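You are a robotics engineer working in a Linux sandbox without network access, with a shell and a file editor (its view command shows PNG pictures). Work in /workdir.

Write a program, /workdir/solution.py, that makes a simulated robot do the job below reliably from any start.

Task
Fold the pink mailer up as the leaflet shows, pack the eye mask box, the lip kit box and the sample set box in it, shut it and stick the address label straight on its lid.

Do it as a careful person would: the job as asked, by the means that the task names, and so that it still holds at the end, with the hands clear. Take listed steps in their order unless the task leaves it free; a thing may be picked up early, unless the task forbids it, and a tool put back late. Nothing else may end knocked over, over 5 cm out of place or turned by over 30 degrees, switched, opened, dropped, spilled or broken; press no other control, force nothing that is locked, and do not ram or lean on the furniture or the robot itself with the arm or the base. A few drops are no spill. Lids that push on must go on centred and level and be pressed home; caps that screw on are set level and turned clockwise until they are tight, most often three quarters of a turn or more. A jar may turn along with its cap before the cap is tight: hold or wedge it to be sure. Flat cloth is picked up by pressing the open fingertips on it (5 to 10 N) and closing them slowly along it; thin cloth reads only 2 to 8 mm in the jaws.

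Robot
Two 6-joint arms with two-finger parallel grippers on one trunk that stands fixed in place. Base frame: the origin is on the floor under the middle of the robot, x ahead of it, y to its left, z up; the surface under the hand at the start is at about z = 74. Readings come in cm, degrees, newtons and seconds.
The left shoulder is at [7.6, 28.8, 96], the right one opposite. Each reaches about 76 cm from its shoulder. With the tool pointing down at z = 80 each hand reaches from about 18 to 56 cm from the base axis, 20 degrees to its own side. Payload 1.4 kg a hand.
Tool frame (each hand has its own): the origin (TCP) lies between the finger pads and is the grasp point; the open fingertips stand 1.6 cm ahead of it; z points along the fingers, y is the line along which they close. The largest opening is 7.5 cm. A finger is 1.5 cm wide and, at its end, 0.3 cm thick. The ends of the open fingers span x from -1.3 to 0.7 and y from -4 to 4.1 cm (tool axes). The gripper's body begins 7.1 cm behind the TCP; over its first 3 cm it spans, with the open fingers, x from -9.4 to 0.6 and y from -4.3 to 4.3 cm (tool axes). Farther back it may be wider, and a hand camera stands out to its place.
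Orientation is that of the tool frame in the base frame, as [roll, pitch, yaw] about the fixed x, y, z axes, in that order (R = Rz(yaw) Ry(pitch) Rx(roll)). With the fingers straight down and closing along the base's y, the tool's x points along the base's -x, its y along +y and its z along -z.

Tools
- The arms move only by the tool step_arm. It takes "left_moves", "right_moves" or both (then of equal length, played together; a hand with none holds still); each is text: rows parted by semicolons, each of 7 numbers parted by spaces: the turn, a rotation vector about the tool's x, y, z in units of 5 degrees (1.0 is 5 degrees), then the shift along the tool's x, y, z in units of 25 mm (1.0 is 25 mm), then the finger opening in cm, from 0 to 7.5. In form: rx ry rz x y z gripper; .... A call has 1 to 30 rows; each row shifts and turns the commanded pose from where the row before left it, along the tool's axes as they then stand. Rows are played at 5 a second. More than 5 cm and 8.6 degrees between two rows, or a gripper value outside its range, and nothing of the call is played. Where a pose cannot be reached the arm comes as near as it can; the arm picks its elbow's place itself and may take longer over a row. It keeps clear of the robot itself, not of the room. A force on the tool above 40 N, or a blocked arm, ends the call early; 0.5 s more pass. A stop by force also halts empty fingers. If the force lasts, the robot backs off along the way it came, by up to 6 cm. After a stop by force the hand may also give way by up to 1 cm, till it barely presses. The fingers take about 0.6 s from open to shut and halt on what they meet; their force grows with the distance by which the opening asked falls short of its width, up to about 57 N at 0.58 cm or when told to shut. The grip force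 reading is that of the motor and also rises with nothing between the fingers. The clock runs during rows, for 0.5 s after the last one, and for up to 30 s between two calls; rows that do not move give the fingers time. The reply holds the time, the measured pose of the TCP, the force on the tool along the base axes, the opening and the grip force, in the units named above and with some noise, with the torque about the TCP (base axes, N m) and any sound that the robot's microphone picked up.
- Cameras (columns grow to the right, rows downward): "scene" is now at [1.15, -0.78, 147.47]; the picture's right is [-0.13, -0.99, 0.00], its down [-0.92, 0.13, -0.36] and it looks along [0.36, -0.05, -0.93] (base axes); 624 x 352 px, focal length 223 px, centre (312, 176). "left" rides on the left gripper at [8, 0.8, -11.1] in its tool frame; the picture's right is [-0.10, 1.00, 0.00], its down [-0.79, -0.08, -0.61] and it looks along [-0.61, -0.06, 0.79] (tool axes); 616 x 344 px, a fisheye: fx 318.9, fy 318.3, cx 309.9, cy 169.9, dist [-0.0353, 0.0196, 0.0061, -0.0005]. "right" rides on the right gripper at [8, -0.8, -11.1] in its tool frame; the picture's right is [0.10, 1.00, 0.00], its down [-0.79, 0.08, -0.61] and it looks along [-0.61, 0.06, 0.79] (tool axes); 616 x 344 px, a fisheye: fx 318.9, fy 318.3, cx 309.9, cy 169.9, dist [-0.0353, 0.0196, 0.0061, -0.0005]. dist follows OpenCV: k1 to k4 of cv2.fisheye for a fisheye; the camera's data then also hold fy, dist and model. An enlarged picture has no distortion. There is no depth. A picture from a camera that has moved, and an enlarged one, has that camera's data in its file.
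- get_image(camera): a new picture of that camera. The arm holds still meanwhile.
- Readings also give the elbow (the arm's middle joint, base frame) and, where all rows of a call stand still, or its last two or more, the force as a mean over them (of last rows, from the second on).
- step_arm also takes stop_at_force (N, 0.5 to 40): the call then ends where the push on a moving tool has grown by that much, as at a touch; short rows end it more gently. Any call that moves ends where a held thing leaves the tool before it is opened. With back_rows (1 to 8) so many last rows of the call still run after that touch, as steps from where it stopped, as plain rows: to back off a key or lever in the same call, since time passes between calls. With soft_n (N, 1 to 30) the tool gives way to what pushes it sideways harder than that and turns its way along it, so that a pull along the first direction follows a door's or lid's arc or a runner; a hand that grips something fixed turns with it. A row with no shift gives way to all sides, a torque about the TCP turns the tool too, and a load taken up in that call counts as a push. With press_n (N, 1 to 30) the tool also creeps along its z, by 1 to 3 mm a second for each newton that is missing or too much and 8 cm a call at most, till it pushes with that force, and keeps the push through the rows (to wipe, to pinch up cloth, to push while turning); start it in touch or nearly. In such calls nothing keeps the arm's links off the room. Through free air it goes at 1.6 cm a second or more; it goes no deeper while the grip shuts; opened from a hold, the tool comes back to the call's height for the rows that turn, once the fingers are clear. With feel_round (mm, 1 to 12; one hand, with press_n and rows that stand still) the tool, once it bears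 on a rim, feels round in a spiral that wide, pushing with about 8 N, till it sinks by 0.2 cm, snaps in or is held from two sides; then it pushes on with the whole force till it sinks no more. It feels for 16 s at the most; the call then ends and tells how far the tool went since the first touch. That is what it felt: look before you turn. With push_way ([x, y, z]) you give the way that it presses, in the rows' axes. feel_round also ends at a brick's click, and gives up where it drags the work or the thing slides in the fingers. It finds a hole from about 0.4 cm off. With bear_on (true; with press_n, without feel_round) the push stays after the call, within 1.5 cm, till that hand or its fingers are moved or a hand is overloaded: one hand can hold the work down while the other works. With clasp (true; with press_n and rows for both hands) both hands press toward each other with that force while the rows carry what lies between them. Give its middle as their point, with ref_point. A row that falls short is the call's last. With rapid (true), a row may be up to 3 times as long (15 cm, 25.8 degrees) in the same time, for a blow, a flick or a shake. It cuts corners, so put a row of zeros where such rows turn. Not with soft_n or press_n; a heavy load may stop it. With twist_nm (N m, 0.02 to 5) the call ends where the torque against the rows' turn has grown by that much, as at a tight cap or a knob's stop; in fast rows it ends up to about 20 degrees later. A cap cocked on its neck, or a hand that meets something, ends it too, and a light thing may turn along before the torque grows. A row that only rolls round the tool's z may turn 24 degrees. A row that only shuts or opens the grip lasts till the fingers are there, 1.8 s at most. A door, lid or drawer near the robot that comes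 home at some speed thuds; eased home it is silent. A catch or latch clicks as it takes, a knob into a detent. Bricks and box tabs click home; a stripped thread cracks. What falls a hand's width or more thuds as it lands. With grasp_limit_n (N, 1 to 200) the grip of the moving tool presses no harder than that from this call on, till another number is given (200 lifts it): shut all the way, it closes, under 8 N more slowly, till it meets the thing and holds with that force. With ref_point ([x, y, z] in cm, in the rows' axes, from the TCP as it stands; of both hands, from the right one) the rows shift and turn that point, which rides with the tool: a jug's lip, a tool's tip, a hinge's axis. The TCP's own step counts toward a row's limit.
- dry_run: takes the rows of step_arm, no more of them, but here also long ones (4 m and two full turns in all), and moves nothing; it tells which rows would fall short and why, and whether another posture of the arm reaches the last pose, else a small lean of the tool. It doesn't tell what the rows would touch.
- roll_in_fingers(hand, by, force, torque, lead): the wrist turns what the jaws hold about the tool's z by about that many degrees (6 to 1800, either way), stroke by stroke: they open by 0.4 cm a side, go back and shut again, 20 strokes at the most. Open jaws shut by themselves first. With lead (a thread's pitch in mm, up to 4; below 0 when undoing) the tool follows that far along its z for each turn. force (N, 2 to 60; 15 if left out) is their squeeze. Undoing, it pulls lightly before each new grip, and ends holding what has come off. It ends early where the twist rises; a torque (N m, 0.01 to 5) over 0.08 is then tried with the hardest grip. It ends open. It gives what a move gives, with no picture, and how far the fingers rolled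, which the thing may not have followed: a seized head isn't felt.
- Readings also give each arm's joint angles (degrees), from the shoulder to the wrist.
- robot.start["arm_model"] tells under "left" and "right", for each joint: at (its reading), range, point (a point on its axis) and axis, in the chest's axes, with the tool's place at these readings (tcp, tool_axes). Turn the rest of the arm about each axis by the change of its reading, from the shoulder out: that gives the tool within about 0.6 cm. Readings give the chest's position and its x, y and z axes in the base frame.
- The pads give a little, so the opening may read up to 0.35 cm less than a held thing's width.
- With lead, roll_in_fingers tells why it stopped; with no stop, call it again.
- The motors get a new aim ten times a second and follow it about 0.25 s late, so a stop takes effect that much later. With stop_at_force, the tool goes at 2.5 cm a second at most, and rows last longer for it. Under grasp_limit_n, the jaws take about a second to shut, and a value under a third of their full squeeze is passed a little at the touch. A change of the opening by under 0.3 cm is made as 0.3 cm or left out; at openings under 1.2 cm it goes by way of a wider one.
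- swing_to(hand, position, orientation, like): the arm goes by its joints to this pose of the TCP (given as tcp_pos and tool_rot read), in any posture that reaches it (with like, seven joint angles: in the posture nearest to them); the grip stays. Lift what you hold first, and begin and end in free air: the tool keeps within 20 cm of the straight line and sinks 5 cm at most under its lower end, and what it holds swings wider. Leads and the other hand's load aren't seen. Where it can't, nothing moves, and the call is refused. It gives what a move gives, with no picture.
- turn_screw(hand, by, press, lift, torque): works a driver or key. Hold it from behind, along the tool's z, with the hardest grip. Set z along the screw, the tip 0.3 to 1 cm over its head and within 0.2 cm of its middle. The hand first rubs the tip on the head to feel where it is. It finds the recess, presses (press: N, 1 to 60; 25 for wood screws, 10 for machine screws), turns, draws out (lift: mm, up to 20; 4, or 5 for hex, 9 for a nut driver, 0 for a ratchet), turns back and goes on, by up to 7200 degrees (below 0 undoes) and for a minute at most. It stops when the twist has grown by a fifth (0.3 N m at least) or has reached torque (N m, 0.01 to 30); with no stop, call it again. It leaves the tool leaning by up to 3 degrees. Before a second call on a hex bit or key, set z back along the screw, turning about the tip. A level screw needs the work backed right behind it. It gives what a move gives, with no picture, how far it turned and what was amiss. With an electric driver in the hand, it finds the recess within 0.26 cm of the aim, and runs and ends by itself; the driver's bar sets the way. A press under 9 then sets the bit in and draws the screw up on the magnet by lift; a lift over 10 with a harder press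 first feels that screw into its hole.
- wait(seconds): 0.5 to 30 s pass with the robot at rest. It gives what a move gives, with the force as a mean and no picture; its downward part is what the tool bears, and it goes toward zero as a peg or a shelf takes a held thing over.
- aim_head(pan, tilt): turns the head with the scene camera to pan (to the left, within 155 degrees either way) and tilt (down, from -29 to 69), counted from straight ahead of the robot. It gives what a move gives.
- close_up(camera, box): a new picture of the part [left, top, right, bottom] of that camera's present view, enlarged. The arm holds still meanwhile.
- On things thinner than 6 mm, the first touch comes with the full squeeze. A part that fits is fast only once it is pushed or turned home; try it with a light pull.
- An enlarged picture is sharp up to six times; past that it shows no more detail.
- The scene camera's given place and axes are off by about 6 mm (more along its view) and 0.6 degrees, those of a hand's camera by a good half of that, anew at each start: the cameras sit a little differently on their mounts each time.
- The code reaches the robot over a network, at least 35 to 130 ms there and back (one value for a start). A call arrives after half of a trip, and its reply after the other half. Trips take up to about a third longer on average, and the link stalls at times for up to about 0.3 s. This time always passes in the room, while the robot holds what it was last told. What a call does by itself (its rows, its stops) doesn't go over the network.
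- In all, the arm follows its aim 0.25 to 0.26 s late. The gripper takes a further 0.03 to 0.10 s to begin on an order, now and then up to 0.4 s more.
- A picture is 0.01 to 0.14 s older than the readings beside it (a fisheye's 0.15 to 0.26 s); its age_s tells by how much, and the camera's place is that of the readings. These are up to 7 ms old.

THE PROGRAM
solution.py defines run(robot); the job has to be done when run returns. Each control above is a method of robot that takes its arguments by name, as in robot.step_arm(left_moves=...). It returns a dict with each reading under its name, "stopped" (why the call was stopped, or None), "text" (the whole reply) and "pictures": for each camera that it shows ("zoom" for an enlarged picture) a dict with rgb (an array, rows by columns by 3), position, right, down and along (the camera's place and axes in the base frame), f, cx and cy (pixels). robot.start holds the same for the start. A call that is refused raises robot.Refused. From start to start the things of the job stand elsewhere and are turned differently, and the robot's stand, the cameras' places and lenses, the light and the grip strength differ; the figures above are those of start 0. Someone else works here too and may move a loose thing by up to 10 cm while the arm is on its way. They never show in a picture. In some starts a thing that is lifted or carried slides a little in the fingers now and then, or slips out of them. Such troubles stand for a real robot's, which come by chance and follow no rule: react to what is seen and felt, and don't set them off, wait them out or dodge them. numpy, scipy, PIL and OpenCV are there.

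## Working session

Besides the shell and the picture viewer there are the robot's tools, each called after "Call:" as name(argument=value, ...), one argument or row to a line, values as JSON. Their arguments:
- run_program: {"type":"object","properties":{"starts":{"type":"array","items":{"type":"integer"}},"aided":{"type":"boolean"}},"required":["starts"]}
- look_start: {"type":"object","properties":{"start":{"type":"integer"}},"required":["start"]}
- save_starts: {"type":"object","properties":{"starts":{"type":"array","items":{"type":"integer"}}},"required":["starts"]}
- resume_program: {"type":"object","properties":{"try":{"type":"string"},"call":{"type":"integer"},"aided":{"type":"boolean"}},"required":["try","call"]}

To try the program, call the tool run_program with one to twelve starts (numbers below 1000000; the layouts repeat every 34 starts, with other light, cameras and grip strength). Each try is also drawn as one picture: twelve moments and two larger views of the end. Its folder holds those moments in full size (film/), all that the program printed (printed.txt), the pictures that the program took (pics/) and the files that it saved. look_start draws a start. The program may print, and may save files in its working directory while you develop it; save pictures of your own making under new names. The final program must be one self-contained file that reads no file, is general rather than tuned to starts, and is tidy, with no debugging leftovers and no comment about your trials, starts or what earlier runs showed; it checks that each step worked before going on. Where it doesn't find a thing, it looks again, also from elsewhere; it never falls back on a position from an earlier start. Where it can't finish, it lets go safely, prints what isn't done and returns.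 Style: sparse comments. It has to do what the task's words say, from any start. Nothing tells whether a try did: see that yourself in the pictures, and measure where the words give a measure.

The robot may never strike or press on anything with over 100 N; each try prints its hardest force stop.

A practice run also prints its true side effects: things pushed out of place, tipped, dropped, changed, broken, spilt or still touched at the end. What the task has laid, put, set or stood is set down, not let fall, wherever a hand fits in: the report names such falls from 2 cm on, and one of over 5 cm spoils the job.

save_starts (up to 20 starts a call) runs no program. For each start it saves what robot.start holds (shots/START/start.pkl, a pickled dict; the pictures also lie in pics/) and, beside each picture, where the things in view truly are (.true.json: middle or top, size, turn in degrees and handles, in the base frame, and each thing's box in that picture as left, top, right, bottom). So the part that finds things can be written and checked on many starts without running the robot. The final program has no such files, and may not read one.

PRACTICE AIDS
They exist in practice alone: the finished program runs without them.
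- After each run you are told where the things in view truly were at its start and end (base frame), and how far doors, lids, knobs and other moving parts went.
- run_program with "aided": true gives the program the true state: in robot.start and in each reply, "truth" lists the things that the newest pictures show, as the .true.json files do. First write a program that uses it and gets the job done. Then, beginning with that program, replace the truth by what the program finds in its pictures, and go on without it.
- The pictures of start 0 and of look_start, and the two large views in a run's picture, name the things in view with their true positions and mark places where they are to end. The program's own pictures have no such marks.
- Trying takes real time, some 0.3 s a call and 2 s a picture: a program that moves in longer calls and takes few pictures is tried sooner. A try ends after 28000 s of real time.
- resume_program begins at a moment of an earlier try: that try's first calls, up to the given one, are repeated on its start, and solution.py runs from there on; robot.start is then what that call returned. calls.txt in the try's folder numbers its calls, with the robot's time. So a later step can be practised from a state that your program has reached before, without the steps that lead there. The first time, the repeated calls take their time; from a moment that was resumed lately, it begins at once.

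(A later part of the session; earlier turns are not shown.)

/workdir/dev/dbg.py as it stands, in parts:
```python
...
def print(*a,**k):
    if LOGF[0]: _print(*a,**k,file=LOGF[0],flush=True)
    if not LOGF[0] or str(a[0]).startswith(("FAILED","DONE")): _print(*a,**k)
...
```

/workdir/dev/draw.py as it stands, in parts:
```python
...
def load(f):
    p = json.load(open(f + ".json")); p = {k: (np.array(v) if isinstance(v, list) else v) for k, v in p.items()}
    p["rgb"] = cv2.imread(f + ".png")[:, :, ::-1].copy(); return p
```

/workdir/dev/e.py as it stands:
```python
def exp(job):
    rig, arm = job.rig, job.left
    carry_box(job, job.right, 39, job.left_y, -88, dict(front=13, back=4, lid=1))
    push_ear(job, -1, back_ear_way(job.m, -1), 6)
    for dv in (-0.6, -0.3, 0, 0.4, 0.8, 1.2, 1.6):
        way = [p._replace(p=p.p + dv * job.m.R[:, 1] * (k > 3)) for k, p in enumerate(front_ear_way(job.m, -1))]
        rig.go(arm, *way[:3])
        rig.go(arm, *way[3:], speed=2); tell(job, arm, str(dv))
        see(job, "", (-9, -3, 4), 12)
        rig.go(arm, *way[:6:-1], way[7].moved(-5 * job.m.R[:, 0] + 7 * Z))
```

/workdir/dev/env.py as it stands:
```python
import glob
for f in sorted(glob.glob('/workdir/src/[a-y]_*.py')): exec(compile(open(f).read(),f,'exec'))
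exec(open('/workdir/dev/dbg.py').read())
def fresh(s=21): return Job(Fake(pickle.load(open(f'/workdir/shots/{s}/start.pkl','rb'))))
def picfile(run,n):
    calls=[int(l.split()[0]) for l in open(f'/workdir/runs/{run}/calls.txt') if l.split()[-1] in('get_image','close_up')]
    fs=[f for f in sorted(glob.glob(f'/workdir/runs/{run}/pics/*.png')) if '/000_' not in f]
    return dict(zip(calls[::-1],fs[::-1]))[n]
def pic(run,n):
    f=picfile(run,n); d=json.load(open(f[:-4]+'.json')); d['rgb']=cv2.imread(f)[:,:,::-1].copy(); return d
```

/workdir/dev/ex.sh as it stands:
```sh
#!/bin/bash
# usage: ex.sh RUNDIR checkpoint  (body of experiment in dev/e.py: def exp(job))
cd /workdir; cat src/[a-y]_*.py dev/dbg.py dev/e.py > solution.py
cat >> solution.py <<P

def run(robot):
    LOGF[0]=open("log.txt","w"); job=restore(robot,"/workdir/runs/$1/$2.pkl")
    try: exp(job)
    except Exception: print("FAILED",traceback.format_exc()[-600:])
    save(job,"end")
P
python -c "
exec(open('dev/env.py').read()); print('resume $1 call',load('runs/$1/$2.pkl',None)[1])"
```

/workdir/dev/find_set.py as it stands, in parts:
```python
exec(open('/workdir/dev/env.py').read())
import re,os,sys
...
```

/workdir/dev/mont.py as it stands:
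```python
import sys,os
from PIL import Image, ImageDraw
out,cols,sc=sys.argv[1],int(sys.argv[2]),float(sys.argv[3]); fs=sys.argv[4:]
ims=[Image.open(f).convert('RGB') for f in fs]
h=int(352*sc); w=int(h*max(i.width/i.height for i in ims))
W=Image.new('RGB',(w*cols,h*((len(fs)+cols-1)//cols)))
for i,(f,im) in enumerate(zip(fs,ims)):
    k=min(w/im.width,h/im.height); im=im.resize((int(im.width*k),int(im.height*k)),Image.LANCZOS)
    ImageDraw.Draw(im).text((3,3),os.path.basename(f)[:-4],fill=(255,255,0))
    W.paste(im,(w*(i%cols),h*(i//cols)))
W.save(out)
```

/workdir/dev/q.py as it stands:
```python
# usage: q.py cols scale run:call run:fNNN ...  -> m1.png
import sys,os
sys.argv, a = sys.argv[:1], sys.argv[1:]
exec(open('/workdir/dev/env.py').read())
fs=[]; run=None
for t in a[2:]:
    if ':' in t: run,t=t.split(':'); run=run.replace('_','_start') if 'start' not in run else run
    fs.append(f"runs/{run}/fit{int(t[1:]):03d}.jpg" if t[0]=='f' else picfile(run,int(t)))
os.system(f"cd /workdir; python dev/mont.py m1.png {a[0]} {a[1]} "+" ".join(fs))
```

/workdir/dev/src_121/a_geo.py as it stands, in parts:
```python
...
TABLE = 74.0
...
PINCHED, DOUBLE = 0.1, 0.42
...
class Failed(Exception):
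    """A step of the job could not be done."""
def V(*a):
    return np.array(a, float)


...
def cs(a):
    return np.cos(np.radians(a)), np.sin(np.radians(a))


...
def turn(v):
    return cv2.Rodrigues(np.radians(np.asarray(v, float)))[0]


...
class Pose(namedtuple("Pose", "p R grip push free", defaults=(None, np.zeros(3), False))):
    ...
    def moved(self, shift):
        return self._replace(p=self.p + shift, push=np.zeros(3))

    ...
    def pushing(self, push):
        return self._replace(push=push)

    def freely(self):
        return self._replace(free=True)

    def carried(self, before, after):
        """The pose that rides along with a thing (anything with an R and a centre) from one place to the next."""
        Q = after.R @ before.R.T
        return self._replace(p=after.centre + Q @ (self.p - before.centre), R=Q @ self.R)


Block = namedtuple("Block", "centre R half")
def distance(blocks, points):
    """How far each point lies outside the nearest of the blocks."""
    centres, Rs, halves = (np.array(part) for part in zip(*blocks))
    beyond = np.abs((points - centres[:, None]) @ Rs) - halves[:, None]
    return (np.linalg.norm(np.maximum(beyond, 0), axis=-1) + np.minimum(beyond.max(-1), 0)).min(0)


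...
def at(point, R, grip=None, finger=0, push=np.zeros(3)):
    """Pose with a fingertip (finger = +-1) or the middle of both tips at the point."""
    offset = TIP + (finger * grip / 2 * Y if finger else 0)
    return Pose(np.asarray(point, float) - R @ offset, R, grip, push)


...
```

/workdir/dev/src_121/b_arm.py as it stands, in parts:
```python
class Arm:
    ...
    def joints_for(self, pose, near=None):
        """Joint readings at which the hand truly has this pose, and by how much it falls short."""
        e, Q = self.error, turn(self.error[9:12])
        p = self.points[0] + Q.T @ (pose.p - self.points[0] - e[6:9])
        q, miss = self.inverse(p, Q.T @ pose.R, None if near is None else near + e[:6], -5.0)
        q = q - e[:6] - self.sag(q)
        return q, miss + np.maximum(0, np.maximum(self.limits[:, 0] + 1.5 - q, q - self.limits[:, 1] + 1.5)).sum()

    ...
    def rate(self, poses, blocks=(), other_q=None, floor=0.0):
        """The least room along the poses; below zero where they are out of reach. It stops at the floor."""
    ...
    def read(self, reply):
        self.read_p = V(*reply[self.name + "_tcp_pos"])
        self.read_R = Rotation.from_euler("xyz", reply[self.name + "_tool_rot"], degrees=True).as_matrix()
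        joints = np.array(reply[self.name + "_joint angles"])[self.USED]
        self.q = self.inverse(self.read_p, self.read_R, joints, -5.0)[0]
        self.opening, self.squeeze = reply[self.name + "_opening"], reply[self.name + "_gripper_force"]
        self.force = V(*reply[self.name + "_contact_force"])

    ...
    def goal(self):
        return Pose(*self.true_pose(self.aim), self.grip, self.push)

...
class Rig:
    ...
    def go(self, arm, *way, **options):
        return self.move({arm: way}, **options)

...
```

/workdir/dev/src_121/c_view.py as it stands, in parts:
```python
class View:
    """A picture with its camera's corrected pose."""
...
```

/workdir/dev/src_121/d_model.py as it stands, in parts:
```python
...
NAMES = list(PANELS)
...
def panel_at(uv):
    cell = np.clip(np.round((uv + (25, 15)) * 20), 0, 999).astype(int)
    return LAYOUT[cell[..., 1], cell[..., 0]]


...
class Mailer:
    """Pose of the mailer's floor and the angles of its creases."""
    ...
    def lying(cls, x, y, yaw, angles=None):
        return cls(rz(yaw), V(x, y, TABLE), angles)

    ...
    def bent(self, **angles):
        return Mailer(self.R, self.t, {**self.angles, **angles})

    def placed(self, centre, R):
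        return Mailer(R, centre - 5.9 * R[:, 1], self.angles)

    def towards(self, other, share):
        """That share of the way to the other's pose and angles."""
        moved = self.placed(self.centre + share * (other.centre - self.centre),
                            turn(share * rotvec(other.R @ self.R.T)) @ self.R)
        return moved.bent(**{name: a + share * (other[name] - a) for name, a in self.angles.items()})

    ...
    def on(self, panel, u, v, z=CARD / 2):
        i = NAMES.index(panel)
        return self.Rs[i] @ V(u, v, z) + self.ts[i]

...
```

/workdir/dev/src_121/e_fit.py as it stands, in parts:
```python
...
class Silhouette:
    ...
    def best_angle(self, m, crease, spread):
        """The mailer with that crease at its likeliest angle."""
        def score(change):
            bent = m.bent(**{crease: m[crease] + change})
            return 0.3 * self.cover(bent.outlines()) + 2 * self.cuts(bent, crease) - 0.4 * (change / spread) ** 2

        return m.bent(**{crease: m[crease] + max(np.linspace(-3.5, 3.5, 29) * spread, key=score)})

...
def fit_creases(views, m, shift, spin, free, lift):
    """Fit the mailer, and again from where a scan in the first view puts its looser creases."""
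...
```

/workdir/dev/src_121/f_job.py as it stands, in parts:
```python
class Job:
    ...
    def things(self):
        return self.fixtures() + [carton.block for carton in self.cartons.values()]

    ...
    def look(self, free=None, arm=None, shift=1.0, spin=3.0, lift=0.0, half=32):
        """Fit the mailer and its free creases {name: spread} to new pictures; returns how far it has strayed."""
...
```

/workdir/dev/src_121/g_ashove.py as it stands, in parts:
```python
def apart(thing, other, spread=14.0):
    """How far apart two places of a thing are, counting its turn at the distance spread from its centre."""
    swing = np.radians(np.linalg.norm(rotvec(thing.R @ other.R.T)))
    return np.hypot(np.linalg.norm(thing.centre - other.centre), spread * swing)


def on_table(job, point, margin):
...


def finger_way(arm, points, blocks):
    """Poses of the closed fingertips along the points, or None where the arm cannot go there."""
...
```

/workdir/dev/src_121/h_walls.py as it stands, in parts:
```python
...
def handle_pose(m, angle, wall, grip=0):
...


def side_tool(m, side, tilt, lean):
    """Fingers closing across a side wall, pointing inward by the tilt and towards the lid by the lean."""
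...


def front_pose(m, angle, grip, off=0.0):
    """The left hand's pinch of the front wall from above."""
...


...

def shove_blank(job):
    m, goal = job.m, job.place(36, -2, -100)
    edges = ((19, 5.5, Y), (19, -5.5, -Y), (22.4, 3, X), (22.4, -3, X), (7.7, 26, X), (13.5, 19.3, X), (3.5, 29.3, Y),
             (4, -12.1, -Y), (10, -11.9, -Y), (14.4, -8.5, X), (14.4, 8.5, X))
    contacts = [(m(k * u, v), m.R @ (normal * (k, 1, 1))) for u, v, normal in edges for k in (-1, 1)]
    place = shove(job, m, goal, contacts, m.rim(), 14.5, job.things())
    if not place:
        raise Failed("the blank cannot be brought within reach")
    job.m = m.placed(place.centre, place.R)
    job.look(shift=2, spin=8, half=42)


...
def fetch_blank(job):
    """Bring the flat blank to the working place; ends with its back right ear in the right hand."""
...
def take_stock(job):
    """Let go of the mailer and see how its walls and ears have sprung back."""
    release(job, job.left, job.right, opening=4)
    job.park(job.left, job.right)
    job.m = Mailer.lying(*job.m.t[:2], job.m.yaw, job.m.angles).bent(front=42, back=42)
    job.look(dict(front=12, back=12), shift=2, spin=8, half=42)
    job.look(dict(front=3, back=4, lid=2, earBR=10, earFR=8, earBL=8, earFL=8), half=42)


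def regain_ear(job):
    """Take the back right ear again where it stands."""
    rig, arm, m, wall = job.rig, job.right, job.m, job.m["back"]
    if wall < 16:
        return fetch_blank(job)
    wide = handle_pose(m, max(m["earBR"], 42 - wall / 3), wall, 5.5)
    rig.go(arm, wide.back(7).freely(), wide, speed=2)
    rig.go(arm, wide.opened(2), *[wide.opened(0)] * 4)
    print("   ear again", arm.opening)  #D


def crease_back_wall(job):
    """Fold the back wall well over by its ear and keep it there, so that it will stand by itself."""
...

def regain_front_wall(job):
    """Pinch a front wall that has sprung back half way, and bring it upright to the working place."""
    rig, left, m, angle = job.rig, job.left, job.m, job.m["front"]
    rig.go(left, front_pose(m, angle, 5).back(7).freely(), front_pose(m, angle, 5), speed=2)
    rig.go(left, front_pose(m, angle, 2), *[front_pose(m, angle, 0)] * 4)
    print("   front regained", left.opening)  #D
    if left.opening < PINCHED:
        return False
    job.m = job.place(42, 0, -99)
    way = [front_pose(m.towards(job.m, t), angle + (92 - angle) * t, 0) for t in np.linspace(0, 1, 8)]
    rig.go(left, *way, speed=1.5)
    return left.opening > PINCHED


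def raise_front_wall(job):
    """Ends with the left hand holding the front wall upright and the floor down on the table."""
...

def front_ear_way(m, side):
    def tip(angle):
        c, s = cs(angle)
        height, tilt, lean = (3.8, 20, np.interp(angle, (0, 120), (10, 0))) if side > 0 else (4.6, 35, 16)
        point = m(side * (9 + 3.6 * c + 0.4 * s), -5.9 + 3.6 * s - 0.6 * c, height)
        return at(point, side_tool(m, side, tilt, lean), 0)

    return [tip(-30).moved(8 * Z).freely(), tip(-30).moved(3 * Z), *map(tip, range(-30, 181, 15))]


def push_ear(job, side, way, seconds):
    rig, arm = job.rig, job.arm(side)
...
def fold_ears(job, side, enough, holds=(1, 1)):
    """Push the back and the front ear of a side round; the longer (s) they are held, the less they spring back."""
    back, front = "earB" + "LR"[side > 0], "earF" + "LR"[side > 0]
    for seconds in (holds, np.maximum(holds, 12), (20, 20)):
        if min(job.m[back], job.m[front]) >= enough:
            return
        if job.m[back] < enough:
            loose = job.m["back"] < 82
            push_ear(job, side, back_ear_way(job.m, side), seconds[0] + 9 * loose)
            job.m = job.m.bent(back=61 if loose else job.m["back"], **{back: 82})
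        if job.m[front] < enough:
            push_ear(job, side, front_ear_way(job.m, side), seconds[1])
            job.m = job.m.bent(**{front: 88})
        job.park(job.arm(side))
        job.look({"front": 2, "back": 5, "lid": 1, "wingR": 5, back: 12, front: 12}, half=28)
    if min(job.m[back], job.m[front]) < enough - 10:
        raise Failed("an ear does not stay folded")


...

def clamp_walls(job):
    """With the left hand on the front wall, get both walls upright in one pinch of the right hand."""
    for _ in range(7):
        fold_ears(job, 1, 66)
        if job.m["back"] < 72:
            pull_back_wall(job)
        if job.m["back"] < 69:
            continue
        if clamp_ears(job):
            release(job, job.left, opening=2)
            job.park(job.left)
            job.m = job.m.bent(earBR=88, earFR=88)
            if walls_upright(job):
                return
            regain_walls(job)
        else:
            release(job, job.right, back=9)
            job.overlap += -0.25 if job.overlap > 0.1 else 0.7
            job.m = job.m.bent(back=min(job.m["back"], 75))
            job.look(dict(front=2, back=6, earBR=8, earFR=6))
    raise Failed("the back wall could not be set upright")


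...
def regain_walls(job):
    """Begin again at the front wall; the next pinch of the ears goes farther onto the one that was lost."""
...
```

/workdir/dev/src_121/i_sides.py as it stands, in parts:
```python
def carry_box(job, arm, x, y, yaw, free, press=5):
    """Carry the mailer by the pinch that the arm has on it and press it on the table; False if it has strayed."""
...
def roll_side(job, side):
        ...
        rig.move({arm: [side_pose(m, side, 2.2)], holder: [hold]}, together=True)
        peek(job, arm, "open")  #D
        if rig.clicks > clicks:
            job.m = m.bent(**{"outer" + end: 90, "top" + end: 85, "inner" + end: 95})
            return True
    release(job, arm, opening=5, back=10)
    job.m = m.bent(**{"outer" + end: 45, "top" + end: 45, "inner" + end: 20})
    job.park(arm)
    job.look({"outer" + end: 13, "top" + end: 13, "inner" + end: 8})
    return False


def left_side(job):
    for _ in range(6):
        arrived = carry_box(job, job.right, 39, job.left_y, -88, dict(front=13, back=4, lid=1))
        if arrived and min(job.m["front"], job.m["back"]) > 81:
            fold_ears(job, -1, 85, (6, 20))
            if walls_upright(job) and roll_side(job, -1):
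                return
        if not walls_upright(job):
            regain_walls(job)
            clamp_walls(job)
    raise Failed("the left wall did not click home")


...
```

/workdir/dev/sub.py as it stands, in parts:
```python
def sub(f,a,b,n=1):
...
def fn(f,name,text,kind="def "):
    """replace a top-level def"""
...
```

Call:
resume_program(
  try="124_start13610",
  call=140,
  aided=true,
)

```text
start 13610: the program ran to its end; ended at 372 s after 35 calls; force stops 0; side effects: parcel right front ear is still touched; parcel right back ear is still touched; picture: runs/126_start13610/film.png
truly, at the start (base frame, cm): pink mailer middle [34.0, 19.6, 74.1], turned -98.0 degrees; eye mask box middle [31.1, -13.4, 74.8], turned 109.0 degrees; pink mailer inside top [34.4, 19.6, 74.3], turned -98.0 degrees; lip kit box middle [32.4, -26.3, 74.8], turned -60.0 degrees; sample set box middle [54.7, -2.1, 74.8], turned 85.0 degrees; address label middle [34.7, 56.2, 81.5], turned -57.0 degrees; pink mailer front wall middle [25.1, 20.9, 74.1], turned to -0.0 degrees (shut 90.0, open 0.0); pink mailer left front ear middle [26.9, 32.4, 74.1], turned to -0.0 degrees (shut 90.0, open 0.0); pink mailer left outer wall middle [35.8, 32.0, 74.1], turned to -0.0 degrees (shut 90.0, open 0.0); pink mailer left wall top middle [36.3, 35.4, 74.1], turned to 0.0 degrees (shut 90.0, open 0.0); pink mailer back wall middle [42.9, 18.3, 74.1], turned to -0.0 degrees (shut 90.0, open 0.0); pink mailer right inner wall middle [31.1, 0.4, 74.1], turned to 0.0 degrees (shut 90.0, open 0.0); pink mailer left back ear middle [44.5, 29.8, 74.1], turned to 0.0 degrees (shut 90.0, open 0.0); pink mailer left inner wall middle [36.8, 38.8, 74.1], turned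 to 0.0 degrees (shut 90.0, open 0.0); pink mailer right wall top middle [31.6, 3.8, 74.1], turned to 0.0 degrees (shut 90.0, open 0.0); pink mailer right front ear middle [23.4, 9.4, 74.1], turned to -0.0 degrees (shut 90.0, open 0.0)
truly, at the end (base frame, cm): pink mailer middle [39.9, -5.0, 74.1], turned -88.0 degrees; eye mask box middle [43.6, -33.3, 74.8], turned -180.0 degrees; pink mailer inside top [40.3, -5.0, 74.3], turned -88.0 degrees; lip kit box middle [31.4, -32.6, 74.8], turned 0.0 degrees; sample set box middle [54.0, -33.0, 74.8], turned 0.0 degrees; address label middle [34.7, 56.2, 81.5], turned -57.0 degrees; pink mailer right front ear middle [36.8, -14.0, 77.2], turned to 91.9 degrees (shut 90.0, open 0.0); pink mailer right back ear middle [43.6, -13.9, 77.4], turned to 91.7 degrees (shut 90.0, open 0.0); pink mailer right outer wall middle [40.2, -17.5, 74.2], turned to 0.6 degrees (shut 90.0, open 0.0); pink mailer right wall top middle [40.3, -21.0, 74.2], turned to 1.0 degrees (shut 90.0, open 0.0); pink mailer front wall middle [34.0, -5.2, 77.3], turned to 89.7 degrees (shut 90.0, open 0.0); pink mailer right inner wall middle [40.4, -24.5, 74.4], turned to 0.8 degrees (shut 90.0, open 0.0); pink mailer back wall middle [46.0, -4.9, 77.3], turned to 85.2 degrees (shut 90.0, open 0.0); pink mailer right lid wing middle [47.2, -15.4, 86.2], turned to -1.3 degrees (shut 90.0, open 0.0); pink mailer left inner wall middle [39.4, 14.4, 74.2], turned to 0.1 degrees (shut 90.0, open 0.0); pink mailer left front ear middle [36.3, 4.3, 77.2], turned to 80.7 degrees (shut 90.0, open 0.0)
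truly, parts that move: pink mailer front wall turns from 90 (shut) to 0 (open) degrees: -0 at the start, -0 to 90 on the way, 89.7 at the end; pink mailer left front ear turns from 90 (shut) to 0 (open) degrees: -0 at the start, -0 to 152 on the way, 80.7 at the end; pink mailer left outer wall turns from 90 (shut) to 0 (open) degrees: -0 at the start, -0 to 0.7 on the way, 0 at the end; pink mailer left wall top turns from 90 (shut) to 0 (open) degrees: 0 at the start, 0 to 0.2 on the way, 0.2 at the end; pink mailer back wall turns from 90 (shut) to 0 (open) degrees: -0 at the start, -0 to 85.4 on the way, 85.2 at the end; pink mailer right inner wall turns from 90 (shut) to 0 (open) degrees: 0 at the start, 0 to 0.9 on the way, 0.8 at the end; pink mailer left back ear turns from 90 (shut) to 0 (open) degrees: 0 at the start, 0 to 163.2 on the way, 96.3 at the end; pink mailer left inner wall turns from 90 (shut) to 0 (open) degrees: 0 at the start, 0 to 0.1 on the way, 0.1 at the end
```

```bash
cd /workdir && grep -v SEE runs/126_start13610/log.txt | cut -c1-150; grep SEE runs/126_start13610/log.txt | grep -oE "SEE [0-9]+|earFL=[0-9.]+" | tr '\n' ' '; python dev/q.py 4 0.5 126_13610:$(grep SEE runs/126_start13610/log.txt | awk '{print $2}' | tail -7 | tr '\n' ' ')
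```

```text
   LOOK 142 (38.6,-4.0,-88) moved [-0.4  0. ] -0 share 0.77/151 err [-0.35  0.22] -0 z0.2 tilt1 front=92/90 back=84/85 lid=-1/-1 | 
   -0.6 [149] left tip [-7.25 -6.45  3.59] goal [-5.41 -5.91  4.59] F [-3.49  0.3   1.9 ] open 0.0
   -0.3 [153] left tip [-7.01 -6.21  3.78] goal [-5.41 -5.61  4.59] F [-2.7  -0.02  1.3 ] open 0.0
   0 [157] left tip [-6.93 -5.9   3.83] goal [-5.41 -5.31  4.59] F [-0.53  2.62 -1.  ] open 0.0
   0.4 [161] left tip [-7.13 -5.45  3.65] goal [-5.41 -4.91  4.59] F [-2.05  1.86 -0.2 ] open 0.0
   0.8 [165] left tip [-7.46 -4.86  3.43] goal [-5.41 -4.51  4.59] F [-2.43  2.47 -1.  ] open 0.0
   1.2 [169] left tip [-6.54 -3.28  4.17] goal [-5.41 -4.11  4.59] F [-2.69  3.78  1.7 ] open 0.0
   1.6 [173] left tip [-5.79 -2.98  4.92] goal [-5.41 -3.71  4.59] F [-0.43  2.61  0.9 ] open 0.0
SAVED end call 175 t 372.4
SEE 145 SEE 150 earFL=36.3 SEE 154 earFL=26.6 SEE 158 earFL=23.8 SEE 162 earFL=37.9 SEE 166 earFL=49 SEE 170 earFL=143.2 SEE 174 earFL=152 
```

View /workdir/m1.png

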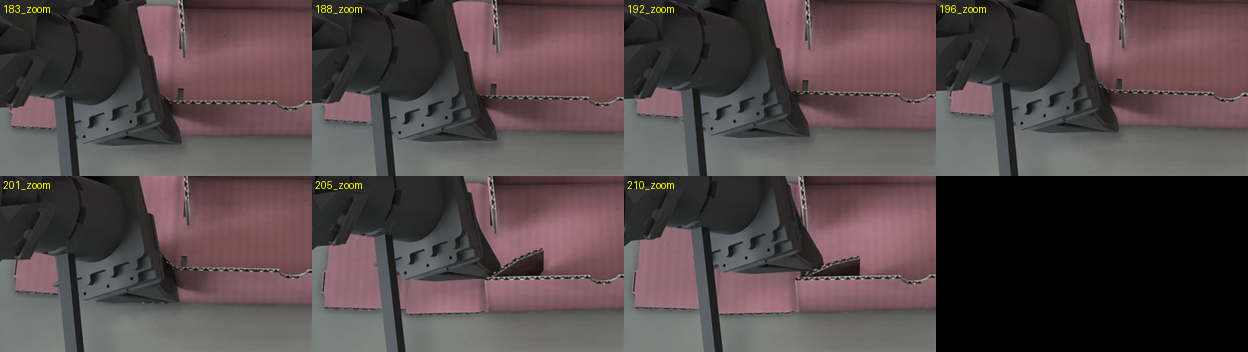

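```bash
cd /workdir && cat > /tmp/ed.py <<'E'
exec(open('/workdir/dev/sub.py').read())
fn('h_w','front_ear_way','''
def front_ear_way(m, side):
    """Poses in which a fingertip pushes a front ear right round; the leaning left one swings wide of the corner."""
    def tip(angle):
        (c, s), wide = cs(angle), np.interp(angle, (15, 75, 135, 180), (0, 0.9, 0.9, 0)) * (side < 0)
        height, tilt, lean = (3.8, 20, np.interp(angle, (0, 120), (10, 0))) if side > 0 else (4.6, 35, 16)
        point = m(side * (9 + 3.6 * c + 0.4 * s), -5.9 + 3.6 * s - 0.6 * c + wide, height)
        return at(point, side_tool(m, side, tilt, lean), 0)

    return [tip(-30).moved(8 * Z).freely(), tip(-30).moved(3 * Z), *map(tip, range(-30, 181, 15))]
''')
sub('e_fit','''        return m.bent(**{crease: m[crease] + max(np.linspace(-3.5, 3.5, 29) * spread, key=score)})''',
'''        changes = np.linspace(-3.5, 3.5, 29 if spread < 14 else 57) * spread
        return m.bent(**{crease: m[crease] + max(changes, key=score)})''')
E
python /tmp/ed.py
cat > dev/ear_set.py <<'E'
exec(open('/workdir/dev/env.py').read())
import sys
from multiprocessing import Pool
def one(a):
    run,prun,call=a
    s=open(f'runs/{run}/log.txt').read(); out=[]
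    job=load(f'runs/{run}/clamp_walls.pkl',None)[0]; m0=job.m; q0=job.right.q.copy(); pose0=job.right.pose
    cases=[]
    if call: cases.append((call,38.6,-4,-88,89,85,'L'))
    else:
        for r in re.finditer(r'LOOK (\d+) \((\S+),(\S+),(\S+)\).* front=(\d+) back=(\d+) .*wingR=\S+ earB(.)=(\d+) earF.=(\d+)',s):
            cases.append((int(r[1]),*map(float,r.groups()[1:6]),r[7]))
    for c,x,y,yaw,f,b,e in cases:
        m=Mailer.lying(x,y,yaw,m0.angles).bent(front=f,back=b,**{'earB'+e:82,'earF'+e:88})
        if e=='L': job.right.q=job.right.joints_for(pose0.carried(m0,m))[0]; job.left.q=job.left.joints_for(job.left.rest)[0]
        elif b<82: job.right.q=job.right.joints_for(job.right.rest)[0]; job.left.q=job.left.joints_for(front_pose(m,91,0))[0]
        else: continue
        v=View(pic(prun,c),job.rig); r=[]
        for sp in (12,24):
            t=fit_creases([v],m,1.0,3.0,{"front": 2, "back": 5, "lid": 1, "wingR": 5,'earB'+e:sp,'earF'+e:sp},0).mailer
            r.append((round(t['earB'+e]),round(t['earF'+e])))
        out.append((prun,c,e,*r))
    return out
jobs=[(f.split('/')[1],)*2+(None,) for f in sorted(glob.glob('runs/1[12][0-9]_*/left_side.pkl')+glob.glob('runs/10[5-9]_*/left_side.pkl')) if glob.glob(f.replace('left_side','clamp_walls'))]+[('124_start13610','123_start13610',151)]
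res=sum(Pool(8).map(one,jobs),[])
print(len(res))
for r in res:
    if np.abs(np.subtract(r[3],r[4])).max()>3.5: print(r)
E
time python dev/ear_set.py
```

```text
74
('123_start13610', 151, 'L', (94, 97), (94, 46))
real	0m18.374s
user	0m35.114s
sys	0m0.402s
```

```bash
cd /workdir && cat > dev/t.py <<'E'
exec(open('/workdir/dev/env.py').read())
job=load('runs/124_start510004/clamp_walls.pkl',None)[0]; m0=job.m
for angle in (35,50):
  print('front',angle,' cols yaw -130..-60')
  for x in (33,36,39,42,45):
    s=''
    for y in (-16,-8,0,6):
        for yaw in range(-130,-59,10):
            m=Mailer.lying(x,y,yaw,m0.angles); w=front_pose(m,angle,5)
            r=job.left.rate([w.back(7),w],job.things()); s+='#' if r>1 else '+' if r>0 else '-' if r>-1.5 else '.'
        s+='  '
    print(x,s)
for back in (25,70):
  print('back',back)
  for x in (33,36,39,42,45):
    s=''
    for y in (-16,-8,0,6):
        for yaw in range(-130,-59,10):
            m=Mailer.lying(x,y,yaw,m0.angles); w=handle_pose(m, max(20, 42 - back / 3), back, 5.5)
            r=job.right.rate([w.back(7),w],job.things()); s+='#' if r>1 else '+' if r>0 else '-' if r>-1.5 else '.'
        s+='  '
    print(x,s)
E
python dev/t.py; grep -l "front regained" runs/*/log.txt | tr '\n' ' '; grep -h -B3 "front regained" runs/1*/log.txt | cut -c1-140 | tail -8
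```

```text
front 35  cols yaw -130..-60
33 -.......  -.......  ....-...  ........  
36 +-......  --......  ........  ........  
39 #--.....  #-......  ........  ........  
42 ##--....  #+--....  .-......  ........  
45 ###+---.  +##----.  ...----.  ........  
front 50  cols yaw -130..-60
33 ##-.....  #+-.....  -.......  ........  
36 ###+....  ###-....  .+.-....  ..-.....  
39 ####+---  ####+--.  .#-.--..  ..-.....  
42 ######+-  ######+-  .+#++#+-  ..-..---  
45 ########  #######+  .-+####+  ..---+#+  
back 25
33 ###.....  ####....  #####...  #####...  
36 ###.....  ####....  ####....  ####....  
39 ##+.....  ###.....  ####....  ####....  
42 ##......  ###.....  ###.....  ####....  
45 ##......  ##+.....  ###.....  ###.....  
back 70
33 .+####..  .+#####.  -+######  .-######  
36 -#####..  -######.  .######.  .######.  
39 #####+..  ######..  #######.  #######.  
42 #####...  ######..  ######..  ######..  
45 #####...  #####+..  ######..  ######..  
runs/117_start523/log.txt    LOOK 128 (41.5,-7.0,-101) moved [ 0. -0.] -0 share 0.81/159  front=52 back=84 lid=0 | 
   LOOK 131 (41.5,-6.9,-102) moved [-0.1  0.2] -0 share 0.77/201  front=52 back=79 | 
   LOOK 132 (41.5,-6.9,-102) moved [-0.  0.] 0 share 0.81/214  front=52 back=79 lid=0 earBR=73 earFR=96 earBL=-0 earFL=1 | 
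   front regained 0.22
```

```bash
cd /workdir && cat > /tmp/ed.py <<'E'
exec(open('/workdir/dev/sub.py').read())
sub('h_w','back: 12, front: 12}','back: 24, front: 24}')
sub('h_w','earBR=10, earFR=8, earBL=8, earFL=8','earBR=16, earFR=16, earBL=8, earFL=8')
sub('i_s','''"inner" + end: 8})''','''"inner" + end: 8, "earB" + end: 24, "earF" + end: 24})''')
fn('g_a','shove','''
def shove(job, goal):
    """One push with a fingertip on an edge that lies flat, which brings the mailer nearer to the goal."""
    m, blocks, options = job.m, job.things(), []
    rim = m.rim()
    margin = min(1.5, distance(blocks, rim).min() - 0.2)
    for (u, v, normal), k in product(SHOVE_EDGES, (-1, 1)):
        if m.on(NAMES[panel_at((V(u, v) - 0.5 * normal[:2]) * (k, 1))], k * u, v)[2] > TABLE + 0.8:
            continue
        point, normal = m(k * u, v), m.R @ (normal * (k, 1, 1))
        spin = np.cross(normal, point - m.centre) / LEVER ** 2
        step = 2 / np.linalg.norm(np.cross(spin, point - m.centre) - normal)
        place, Q, tips = m, np.eye(3), [point + 2.2 * normal, point + 0.4 * normal]
        while len(tips) < 14 and distance(blocks, np.array(tips)).min() > 1.5:
            place = Block(place.centre - step * Q @ normal, turn(np.degrees(step * spin)) @ place.R, None)
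            Q = place.R @ m.R.T
            tips = tips + [place.centre + Q @ (tips[1] - m.centre)]
            if distance(blocks, place.centre + (rim - m.centre) @ Q.T).min() < margin:
                break
            if on_table(job, place.centre, 8) and all(on_table(job, p, 1.5) for p in tips):
                options.append((apart(place, goal, LEVER), tips, place))
    for cost, tips, place in sorted(options, key=lambda option: option[0]):
        if cost > apart(m, goal, LEVER) - 0.4:
            break
        pushed = m.placed(place.centre, place.R)
        for arm in sorted((job.left, job.right), key=lambda arm: -arm.side * tips[-1][1]):
            way = finger_way(arm, tips[::-1], blocks)
            if way and min(arm.rate(way[:1], pushed.blocks()), arm.rate(way[-1:], m.blocks())) > 0.5:
                way = way[::-1]
                job.rig.go(arm, way[0].moved(4 * Z).freely(), way[0].moved(Z))
                job.rig.go(arm, *[pose.pushing(-4 * Z) for pose in way], speed=1.2)
                job.m = pushed
                job.rig.go(arm, way[-1].moved(0.5 * (way[-2].p - way[-1].p) + Z), way[-2].moved(5 * Z), arm.rest)
                job.look(shift=2, spin=8, half=42)
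                return
    raise Failed("the mailer cannot be brought within reach")


def reach_for(job, arm, grasp):
    """Take the arm to a grasp (a function of the mailer), shoving the mailer first if it is out of reach."""
    for _ in range(10):
        pose = grasp(job.m)
        if arm.rate([pose.back(7), pose], job.things()) > 0:
            job.rig.go(arm, pose.back(7).freely(), pose, speed=2)
            return
        shove(job, job.place(40, -4, -108))
    raise Failed("the mailer cannot be brought within reach")
''')
sub('g_a','def apart(','''# Places on the flat blank's edge with their outward normals, and the mean lever of its friction on the table.
SHOVE_EDGES = ((19, 5.5, Y), (19, -5.5, -Y), (22.4, 3, X), (22.4, -3, X), (7.7, 26, X), (13.5, 19.3, X), (3.5, 29.3, Y),
               (4, -12.1, -Y), (10, -11.9, -Y), (14.4, -8.5, X), (14.4, 8.5, X))
LEVER = 14.5


def apart(''')
fn('h_w','shove_blank','')
sub('h_w','shove_blank(job)','shove(job, job.place(36, -2, -100))')
fn('h_w','regain_ear','''
def regain_ear(job):
    """Take the back right ear again where it stands."""
    def grasp(m, grip=5.5):
        return handle_pose(m, max(m["earBR"], 42 - m["back"] / 3), m["back"], grip)

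    if job.m["back"] < 16:
        return fetch_blank(job)
    reach_for(job, job.right, grasp)
    job.rig.go(job.right, grasp(job.m, 2), *[grasp(job.m, 0)] * 4)
    print("   ear again", job.right.opening)  #D
''')
fn('h_w','regain_front_wall','''
def regain_front_wall(job):
    """Pinch a front wall that has sprung back half way, and bring it upright to the working place."""
    rig, left, angle = job.rig, job.left, job.m["front"] + 14
    reach_for(job, left, lambda m: front_pose(m, angle, 5.5, -1.2))
    m = job.m
    rig.go(left, *[front_pose(m, angle, *p) for p in ((3, -1), (1.5, -0.6), (0, -0.3), (0, 0), (0, 0), (0, 0))])
    print("   front regained", left.opening)  #D
    if left.opening < PINCHED:
        return False
    job.m = job.place(42, 0, -99)
    way = [front_pose(m.towards(job.m, t), angle + (92 - angle) * t, 0) for t in np.linspace(0, 1, 8)]
    rig.go(left, *way, speed=1.5)
    return left.opening > PINCHED
''')
E
python /tmp/ed.py; tail -c 200 src/g_ashove.py | cat -A | tail -4; dev/mk.sh left_side left_side 124_start510004
```

```text
        shove(job, job.place(40, -4, -108))$
    raise Failed("the mailer cannot be brought within reach")$
$
$
resume 124_start510004 call 125
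```

Call:
resume_program(
  try="124_start510004",
  call=125,
)

```text
start 510004: the program ran to its end; ended at 424 s after 79 calls; force stops 0; side effects: parcel right front ear is still touched; parcel right back ear is still touched; picture: runs/127_start510004/film.png
truly, at the start (base frame, cm): pink mailer middle [36.6, -5.0, 74.1], turned -91.0 degrees; eye mask box middle [46.0, -43.1, 74.8], turned -52.0 degrees; pink mailer inside top [37.0, -5.0, 74.3], turned -91.0 degrees; lip kit box middle [29.1, -38.5, 74.8], turned -45.0 degrees; sample set box middle [51.3, -26.4, 74.8], turned 76.0 degrees; address label middle [39.3, 32.5, 81.5], turned -111.0 degrees; pink mailer right inner wall middle [36.3, -24.4, 74.1], turned to 0.0 degrees (shut 90.0, open 0.0); pink mailer left front ear middle [27.9, 6.7, 74.1], turned to -0.0 degrees (shut 90.0, open 0.0); pink mailer right wall top middle [36.4, -21.0, 74.1], turned to 0.0 degrees (shut 90.0, open 0.0); pink mailer front wall middle [27.6, -4.9, 74.1], turned to 0.0 degrees (shut 90.0, open 0.0); pink mailer right outer wall middle [36.4, -17.5, 74.1], turned to -0.0 degrees (shut 90.0, open 0.0); pink mailer left outer wall middle [36.9, 7.5, 74.1], turned to -0.0 degrees (shut 90.0, open 0.0); pink mailer left wall top middle [36.9, 11.0, 74.1], turned to 0.0 degrees (shut 90.0, open 0.0); pink mailer right back ear middle [45.4, -16.8, 74.1], turned to 0.0 degrees (shut 90.0, open 0.0); pink mailer right front ear middle [27.5, -16.5, 74.1], turned to -0.0 degrees (shut 90.0, open 0.0); pink mailer left inner wall middle [37.0, 14.4, 74.1], turned to 0.0 degrees (shut 90.0, open 0.0)
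truly, at the end (base frame, cm): pink mailer middle [40.2, -15.9, 74.1], turned -87.0 degrees; eye mask box middle [39.5, -43.9, 74.8], turned 1.0 degrees; pink mailer inside top [40.6, -15.9, 74.3], turned -87.0 degrees; lip kit box middle [51.5, -44.6, 74.8], turned 12.0 degrees; sample set box middle [49.7, -51.0, 74.8], turned 1.0 degrees; address label middle [39.3, 32.5, 81.5], turned -111.0 degrees; pink mailer left front ear middle [36.5, -7.1, 77.1], turned to 89.5 degrees (shut 90.0, open 0.0); pink mailer left outer wall middle [39.7, -6.6, 77.3], turned to 89.6 degrees (shut 90.0, open 0.0); pink mailer left inner wall middle [39.7, -7.3, 77.4], turned to 95.4 degrees (shut 90.0, open 0.0); pink mailer right front ear middle [37.4, -25.0, 77.1], turned to 91.6 degrees (shut 90.0, open 0.0); pink mailer right back ear middle [44.1, -24.7, 77.3], turned to 91.3 degrees (shut 90.0, open 0.0); pink mailer right outer wall middle [40.8, -28.4, 74.2], turned to 0.8 degrees (shut 90.0, open 0.0); pink mailer left wall top middle [39.7, -6.9, 80.5], turned to 83.9 degrees (shut 90.0, open 0.0); pink mailer left back ear middle [43.1, -6.8, 77.3], turned to 89.7 degrees (shut 90.0, open 0.0); pink mailer right wall top middle [41.0, -31.9, 74.2], turned to 0.3 degrees (shut 90.0, open 0.0); pink mailer front wall middle [34.3, -16.2, 77.3], turned to 90.4 degrees (shut 90.0, open 0.0)
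truly, parts that move: pink mailer right inner wall turns from 90 (shut) to 0 (open) degrees: 0 at the start, 0 to 0.6 on the way, 0.1 at the end; pink mailer left front ear turns from 90 (shut) to 0 (open) degrees: -0 at the start, -0 to 150.1 on the way, 89.5 at the end; pink mailer right wall top turns from 90 (shut) to 0 (open) degrees: 0 at the start, -0.1 to 0.9 on the way, 0.3 at the end; pink mailer front wall turns from 90 (shut) to 0 (open) degrees: 0 at the start, 0 to 90.4 on the way, 90.4 at the end; pink mailer right outer wall turns from 90 (shut) to 0 (open) degrees: -0 at the start, -2.2 to 4.1 on the way, 0.8 at the end; pink mailer left outer wall turns from 90 (shut) to 0 (open) degrees: -0 at the start, -0 to 90.4 on the way, 89.6 at the end; pink mailer left wall top turns from 90 (shut) to 0 (open) degrees: 0 at the start, 0 to 98.1 on the way, 83.9 at the end; pink mailer right back ear turns from 90 (shut) to 0 (open) degrees: 0 at the start, -0.5 to 150.6 on the way, 91.3 at the end
DONE
```

```bash
cd /workdir && grep -vE "SEE|PEEK" runs/127_start510004/log.txt | cut -c1-140
```

```text
STEP left_side
   NOTE 126 stopped in row 8 (right hand): the held thing left the tool; the commanded pose is now the measured one
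   LOOK 130 (41.8,-6.0,-96) moved [ 2.8 10. ] -8 share 0.82/202  front=53 back=76 lid=1 | 
   LOOK 131 (41.9,-6.0,-96) moved [ 0. -0.] -0 share 0.81/179  front=53 back=76 lid=0 | 
   LOOK 136 (42.1,-5.5,-96) moved [0.2 0.6] -0 share 0.76/203  front=52 back=76 | 
   LOOK 137 (42.1,-5.5,-96) moved [-0.  0.] 0 share 0.82/213  front=53 back=76 lid=-0 earBR=72 earFR=88 earBL=-1 earFL=1 | 
   front regained 0.27
   LOOK 143 (45.1,-4.4,-98) moved [ 3.1 -1.4] 1 share 0.74/89  front=66 back=72 lid=-0 earBR=73 wingR=-8 | 
   front again 0.27
   back ear 0.21
   LOOK 151 (45.4,-4.8,-99) moved [ 0.2 -0.4] -0 share 0.65/93  front=90 back=77 earBR=71 earFR=88 | 
   both ears 0.3 5.3
   LOOK 158 (45.4,-4.8,-99) moved [ 0. -0.] -0 share 0.78/113  back=79 lid=-0 | 
   LOOK 160 (45.3,-4.8,-99) moved [-0.  0.] 0 share 0.70/109  back=84 lid=-0 | 
   LOOK 162 (45.3,-4.8,-99) moved [-0.  0.] -0 share 0.71/117  back=88 lid=-0 | 
   dragged 0.3 3.8 95.53207629461339
   clamped 0.21 [8.81 0.45 1.6 ]
   LOOK 166 (45.3,-4.8,-99) moved [0. 0.] 0 share 0.79/171  front=92 back=88 lid=-1 | 
   LOOK 168 (38.9,-15.9,-88) moved [-0.1  0.1] -0 share 0.89/179  front=92 back=88 lid=-1 | 
   LOOK 180 (38.8,-16.0,-86) moved [-0.1 -0.2] 2 share 0.88/151  front=92 back=87 lid=-1 wingR=-5 earBL=100 earFL=91 | 
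   LOOK 181 (38.8,-16.0,-86) moved [-0. -0.] -0 share 0.87/173  front=92 back=87 lid=-1 | 
   squeezed 1.74
   NOTE 200 heard: click, click
   squeezed 0.87
SAVED left_side call 204 t None
DONE
```

```bash
cd /workdir && cat > dev/e.py <<'E'
def exp(job):
    for place in ((35, -13, -52), (33, -6, -80), (46, 6, -120), (36, -18, -70)):
        print("CASE", place)
        carry_box(job, job.right, *place, dict(front=13, back=4, lid=1))
        regain_walls(job)
        clamp_walls(job)
E
dev/ex.sh 124_start13610 clamp_walls
```

```text
resume 124_start13610 call 140
```

Call:
resume_program(
  try="124_start13610",
  call=140,
)

```text
start 13610: the program ran to its end; ended at 312 s after 10 calls; force stops 0; side effects: none; picture: runs/128_start13610/film.png
truly, at the start (base frame, cm): pink mailer middle [34.0, 19.6, 74.1], turned -98.0 degrees; eye mask box middle [31.1, -13.4, 74.8], turned 109.0 degrees; pink mailer inside top [34.4, 19.6, 74.3], turned -98.0 degrees; lip kit box middle [32.4, -26.3, 74.8], turned -60.0 degrees; sample set box middle [54.7, -2.1, 74.8], turned 85.0 degrees; address label middle [34.7, 56.2, 81.5], turned -57.0 degrees; pink mailer front wall middle [25.1, 20.9, 74.1], turned to -0.0 degrees (shut 90.0, open 0.0); pink mailer left front ear middle [26.9, 32.4, 74.1], turned to -0.0 degrees (shut 90.0, open 0.0); pink mailer left outer wall middle [35.8, 32.0, 74.1], turned to -0.0 degrees (shut 90.0, open 0.0); pink mailer left wall top middle [36.3, 35.4, 74.1], turned to 0.0 degrees (shut 90.0, open 0.0); pink mailer back wall middle [42.9, 18.3, 74.1], turned to -0.0 degrees (shut 90.0, open 0.0); pink mailer right inner wall middle [31.1, 0.4, 74.1], turned to 0.0 degrees (shut 90.0, open 0.0); pink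 mailer left back ear middle [44.5, 29.8, 74.1], turned to 0.0 degrees (shut 90.0, open 0.0); pink mailer left inner wall middle [36.8, 38.8, 74.1], turned to 0.0 degrees (shut 90.0, open 0.0); pink mailer right wall top middle [31.6, 3.8, 74.1], turned to 0.0 degrees (shut 90.0, open 0.0); pink mailer right front ear middle [23.4, 9.4, 74.1], turned to -0.0 degrees (shut 90.0, open 0.0)
truly, at the end (base frame, cm): pink mailer middle [30.1, -13.4, 74.4], turned -72.0 degrees; eye mask box middle [35.7, -37.1, 74.8], turned -177.0 degrees; pink mailer inside top [30.5, -13.3, 74.6], turned -72.0 degrees; lip kit box middle [26.5, -34.2, 74.8], turned 12.0 degrees; sample set box middle [54.0, -33.0, 74.8], turned 0.0 degrees; address label middle [34.7, 56.2, 81.5], turned -57.0 degrees; pink mailer right front ear middle [27.6, -23.6, 78.7], turned to 89.8 degrees (shut 90.0, open 0.0); pink mailer right inner wall middle [36.1, -31.8, 75.4], turned to 2.2 degrees (shut 90.0, open 0.0); label feeder middle [37.7, 58.1, 77.7], turned -57.0 degrees; pink mailer right wall top middle [35.0, -28.6, 74.9], turned to 2.3 degrees (shut 90.0, open 0.0); pink mailer right lid wing middle [42.5, -20.4, 85.9], turned to -1.3 degrees (shut 90.0, open 0.0); pink mailer right outer wall middle [33.9, -25.3, 74.7], turned to 2.7 degrees (shut 90.0, open 0.0); pink mailer right back ear middle [37.0, -20.7, 78.0], turned to 87.3 degrees (shut 90.0, open 0.0); pink mailer front wall middle [22.7, -15.8, 77.2], turned to 51.9 degrees (shut 90.0, open 0.0); pink mailer tuck flap middle [41.6, -9.5, 93.8], turned to -0.0 degrees (shut 90.0, open 0.0); pink mailer lid middle [39.1, -10.4, 85.7], turned to -0.7 degrees (shut 90.0, open 0.0)
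truly, parts that move: pink mailer front wall turns from 90 (shut) to 0 (open) degrees: -0 at the start, -0 to 89.6 on the way, 51.9 at the end; pink mailer left front ear turns from 90 (shut) to 0 (open) degrees: -0 at the start, -0 to 1.2 on the way, 1.2 at the end; pink mailer left outer wall turns from 90 (shut) to 0 (open) degrees: -0 at the start, -0 to -0 on the way, -0 at the end; pink mailer left wall top turns from 90 (shut) to 0 (open) degrees: 0 at the start, 0 to 0 on the way, 0 at the end; pink mailer back wall turns from 90 (shut) to 0 (open) degrees: -0 at the start, -0 to 84.9 on the way, 75.4 at the end; pink mailer right inner wall turns from 90 (shut) to 0 (open) degrees: 0 at the start, 0 to 2.5 on the way, 2.2 at the end; pink mailer left back ear turns from 90 (shut) to 0 (open) degrees: 0 at the start, 0 to 0 on the way, 0 at the end; pink mailer left inner wall turns from 90 (shut) to 0 (open) degrees: 0 at the start, 0 to 0 on the way, 0 at the end
FAILED nt_wall
    if regain_front_wall(job) if job.m["front"] > 32 else catch_front_wall(job):
       ~~~~~~~~~~~~~~~~~^^^^^
  File "solution.py", line 1786, in regain_front_wall
    reach_for(job, left, lambda m: front_pose(m, angle, 5.5, -1.2))
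    ~~~~~~~~~^^^^^^^^^^^^^^^^^^^^^^^^^^^^^^^^^^^^^^^^^^^^^^^^^^^^^^
  File "solution.py", line 1414, in reach_for
    shove(job, job.place(40, -4, -108))
    ~~~~~^^^^^^^^^^^^^^^^^^^^^^^^^^^^^^
  File "solution.py", line 1404, in shove
    raise Failed("the mailer cannot be brought within reach")
<run_path>.Failed: the mailer cannot be brought within reach
```

```bash
cd /workdir && grep -vE "SEE|PEEK|  back=[0-9]+ lid=|both ears|dragged" runs/128_start13610/log.txt | cut -c1-135
```

```text
CASE (35, -13, -52)
   LOOK 142 (33.7,-13.0,-52) moved [-1.3 -0. ] -0 share 0.48/98  front=92 back=85 lid=-1 | 
   LOOK 145 (33.7,-12.9,-52) moved [0.  0.2] 0 share 0.53/137  front=56 back=74 | 
   LOOK 146 (33.7,-12.8,-52) moved [-0.  0.] -0 share 0.55/141  front=56 back=74 lid=-1 earBR=85 earFR=78 earBL=1 earFL=2 | 
   LOOK 150 (30.0,-13.1,-71) moved [ 0.4 -0.1] -0 share 0.51/131   | 
FAILED nt_wall
    if regain_front_wall(job) if job.m["front"] > 32 else catch_front_wall(job):
       ~~~~~~~~~~~~~~~~~^^^^^
  File "solution.py", line 1786, in regain_front_wall
    reach_for(job, left, lambda m: front_pose(m, angle, 5.5, -1.2))
    ~~~~~~~~~^^^^^^^^^^^^^^^^^^^^^^^^^^^^^^^^^^^^^^^^^^^^^^^^^^^^^^
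  File "solution.py", line 1414, in reach_for
    shove(job, job.place(40, -4, -108))
    ~~~~~^^^^^^^^^^^^^^^^^^^^^^^^^^^^^^
  File "solution.py", line 1404, in shove
    raise Failed("the mailer cannot be brought within reach")
<run_path>.Failed: the mailer cannot be brought within reach

SAVED end call 150 t None
```

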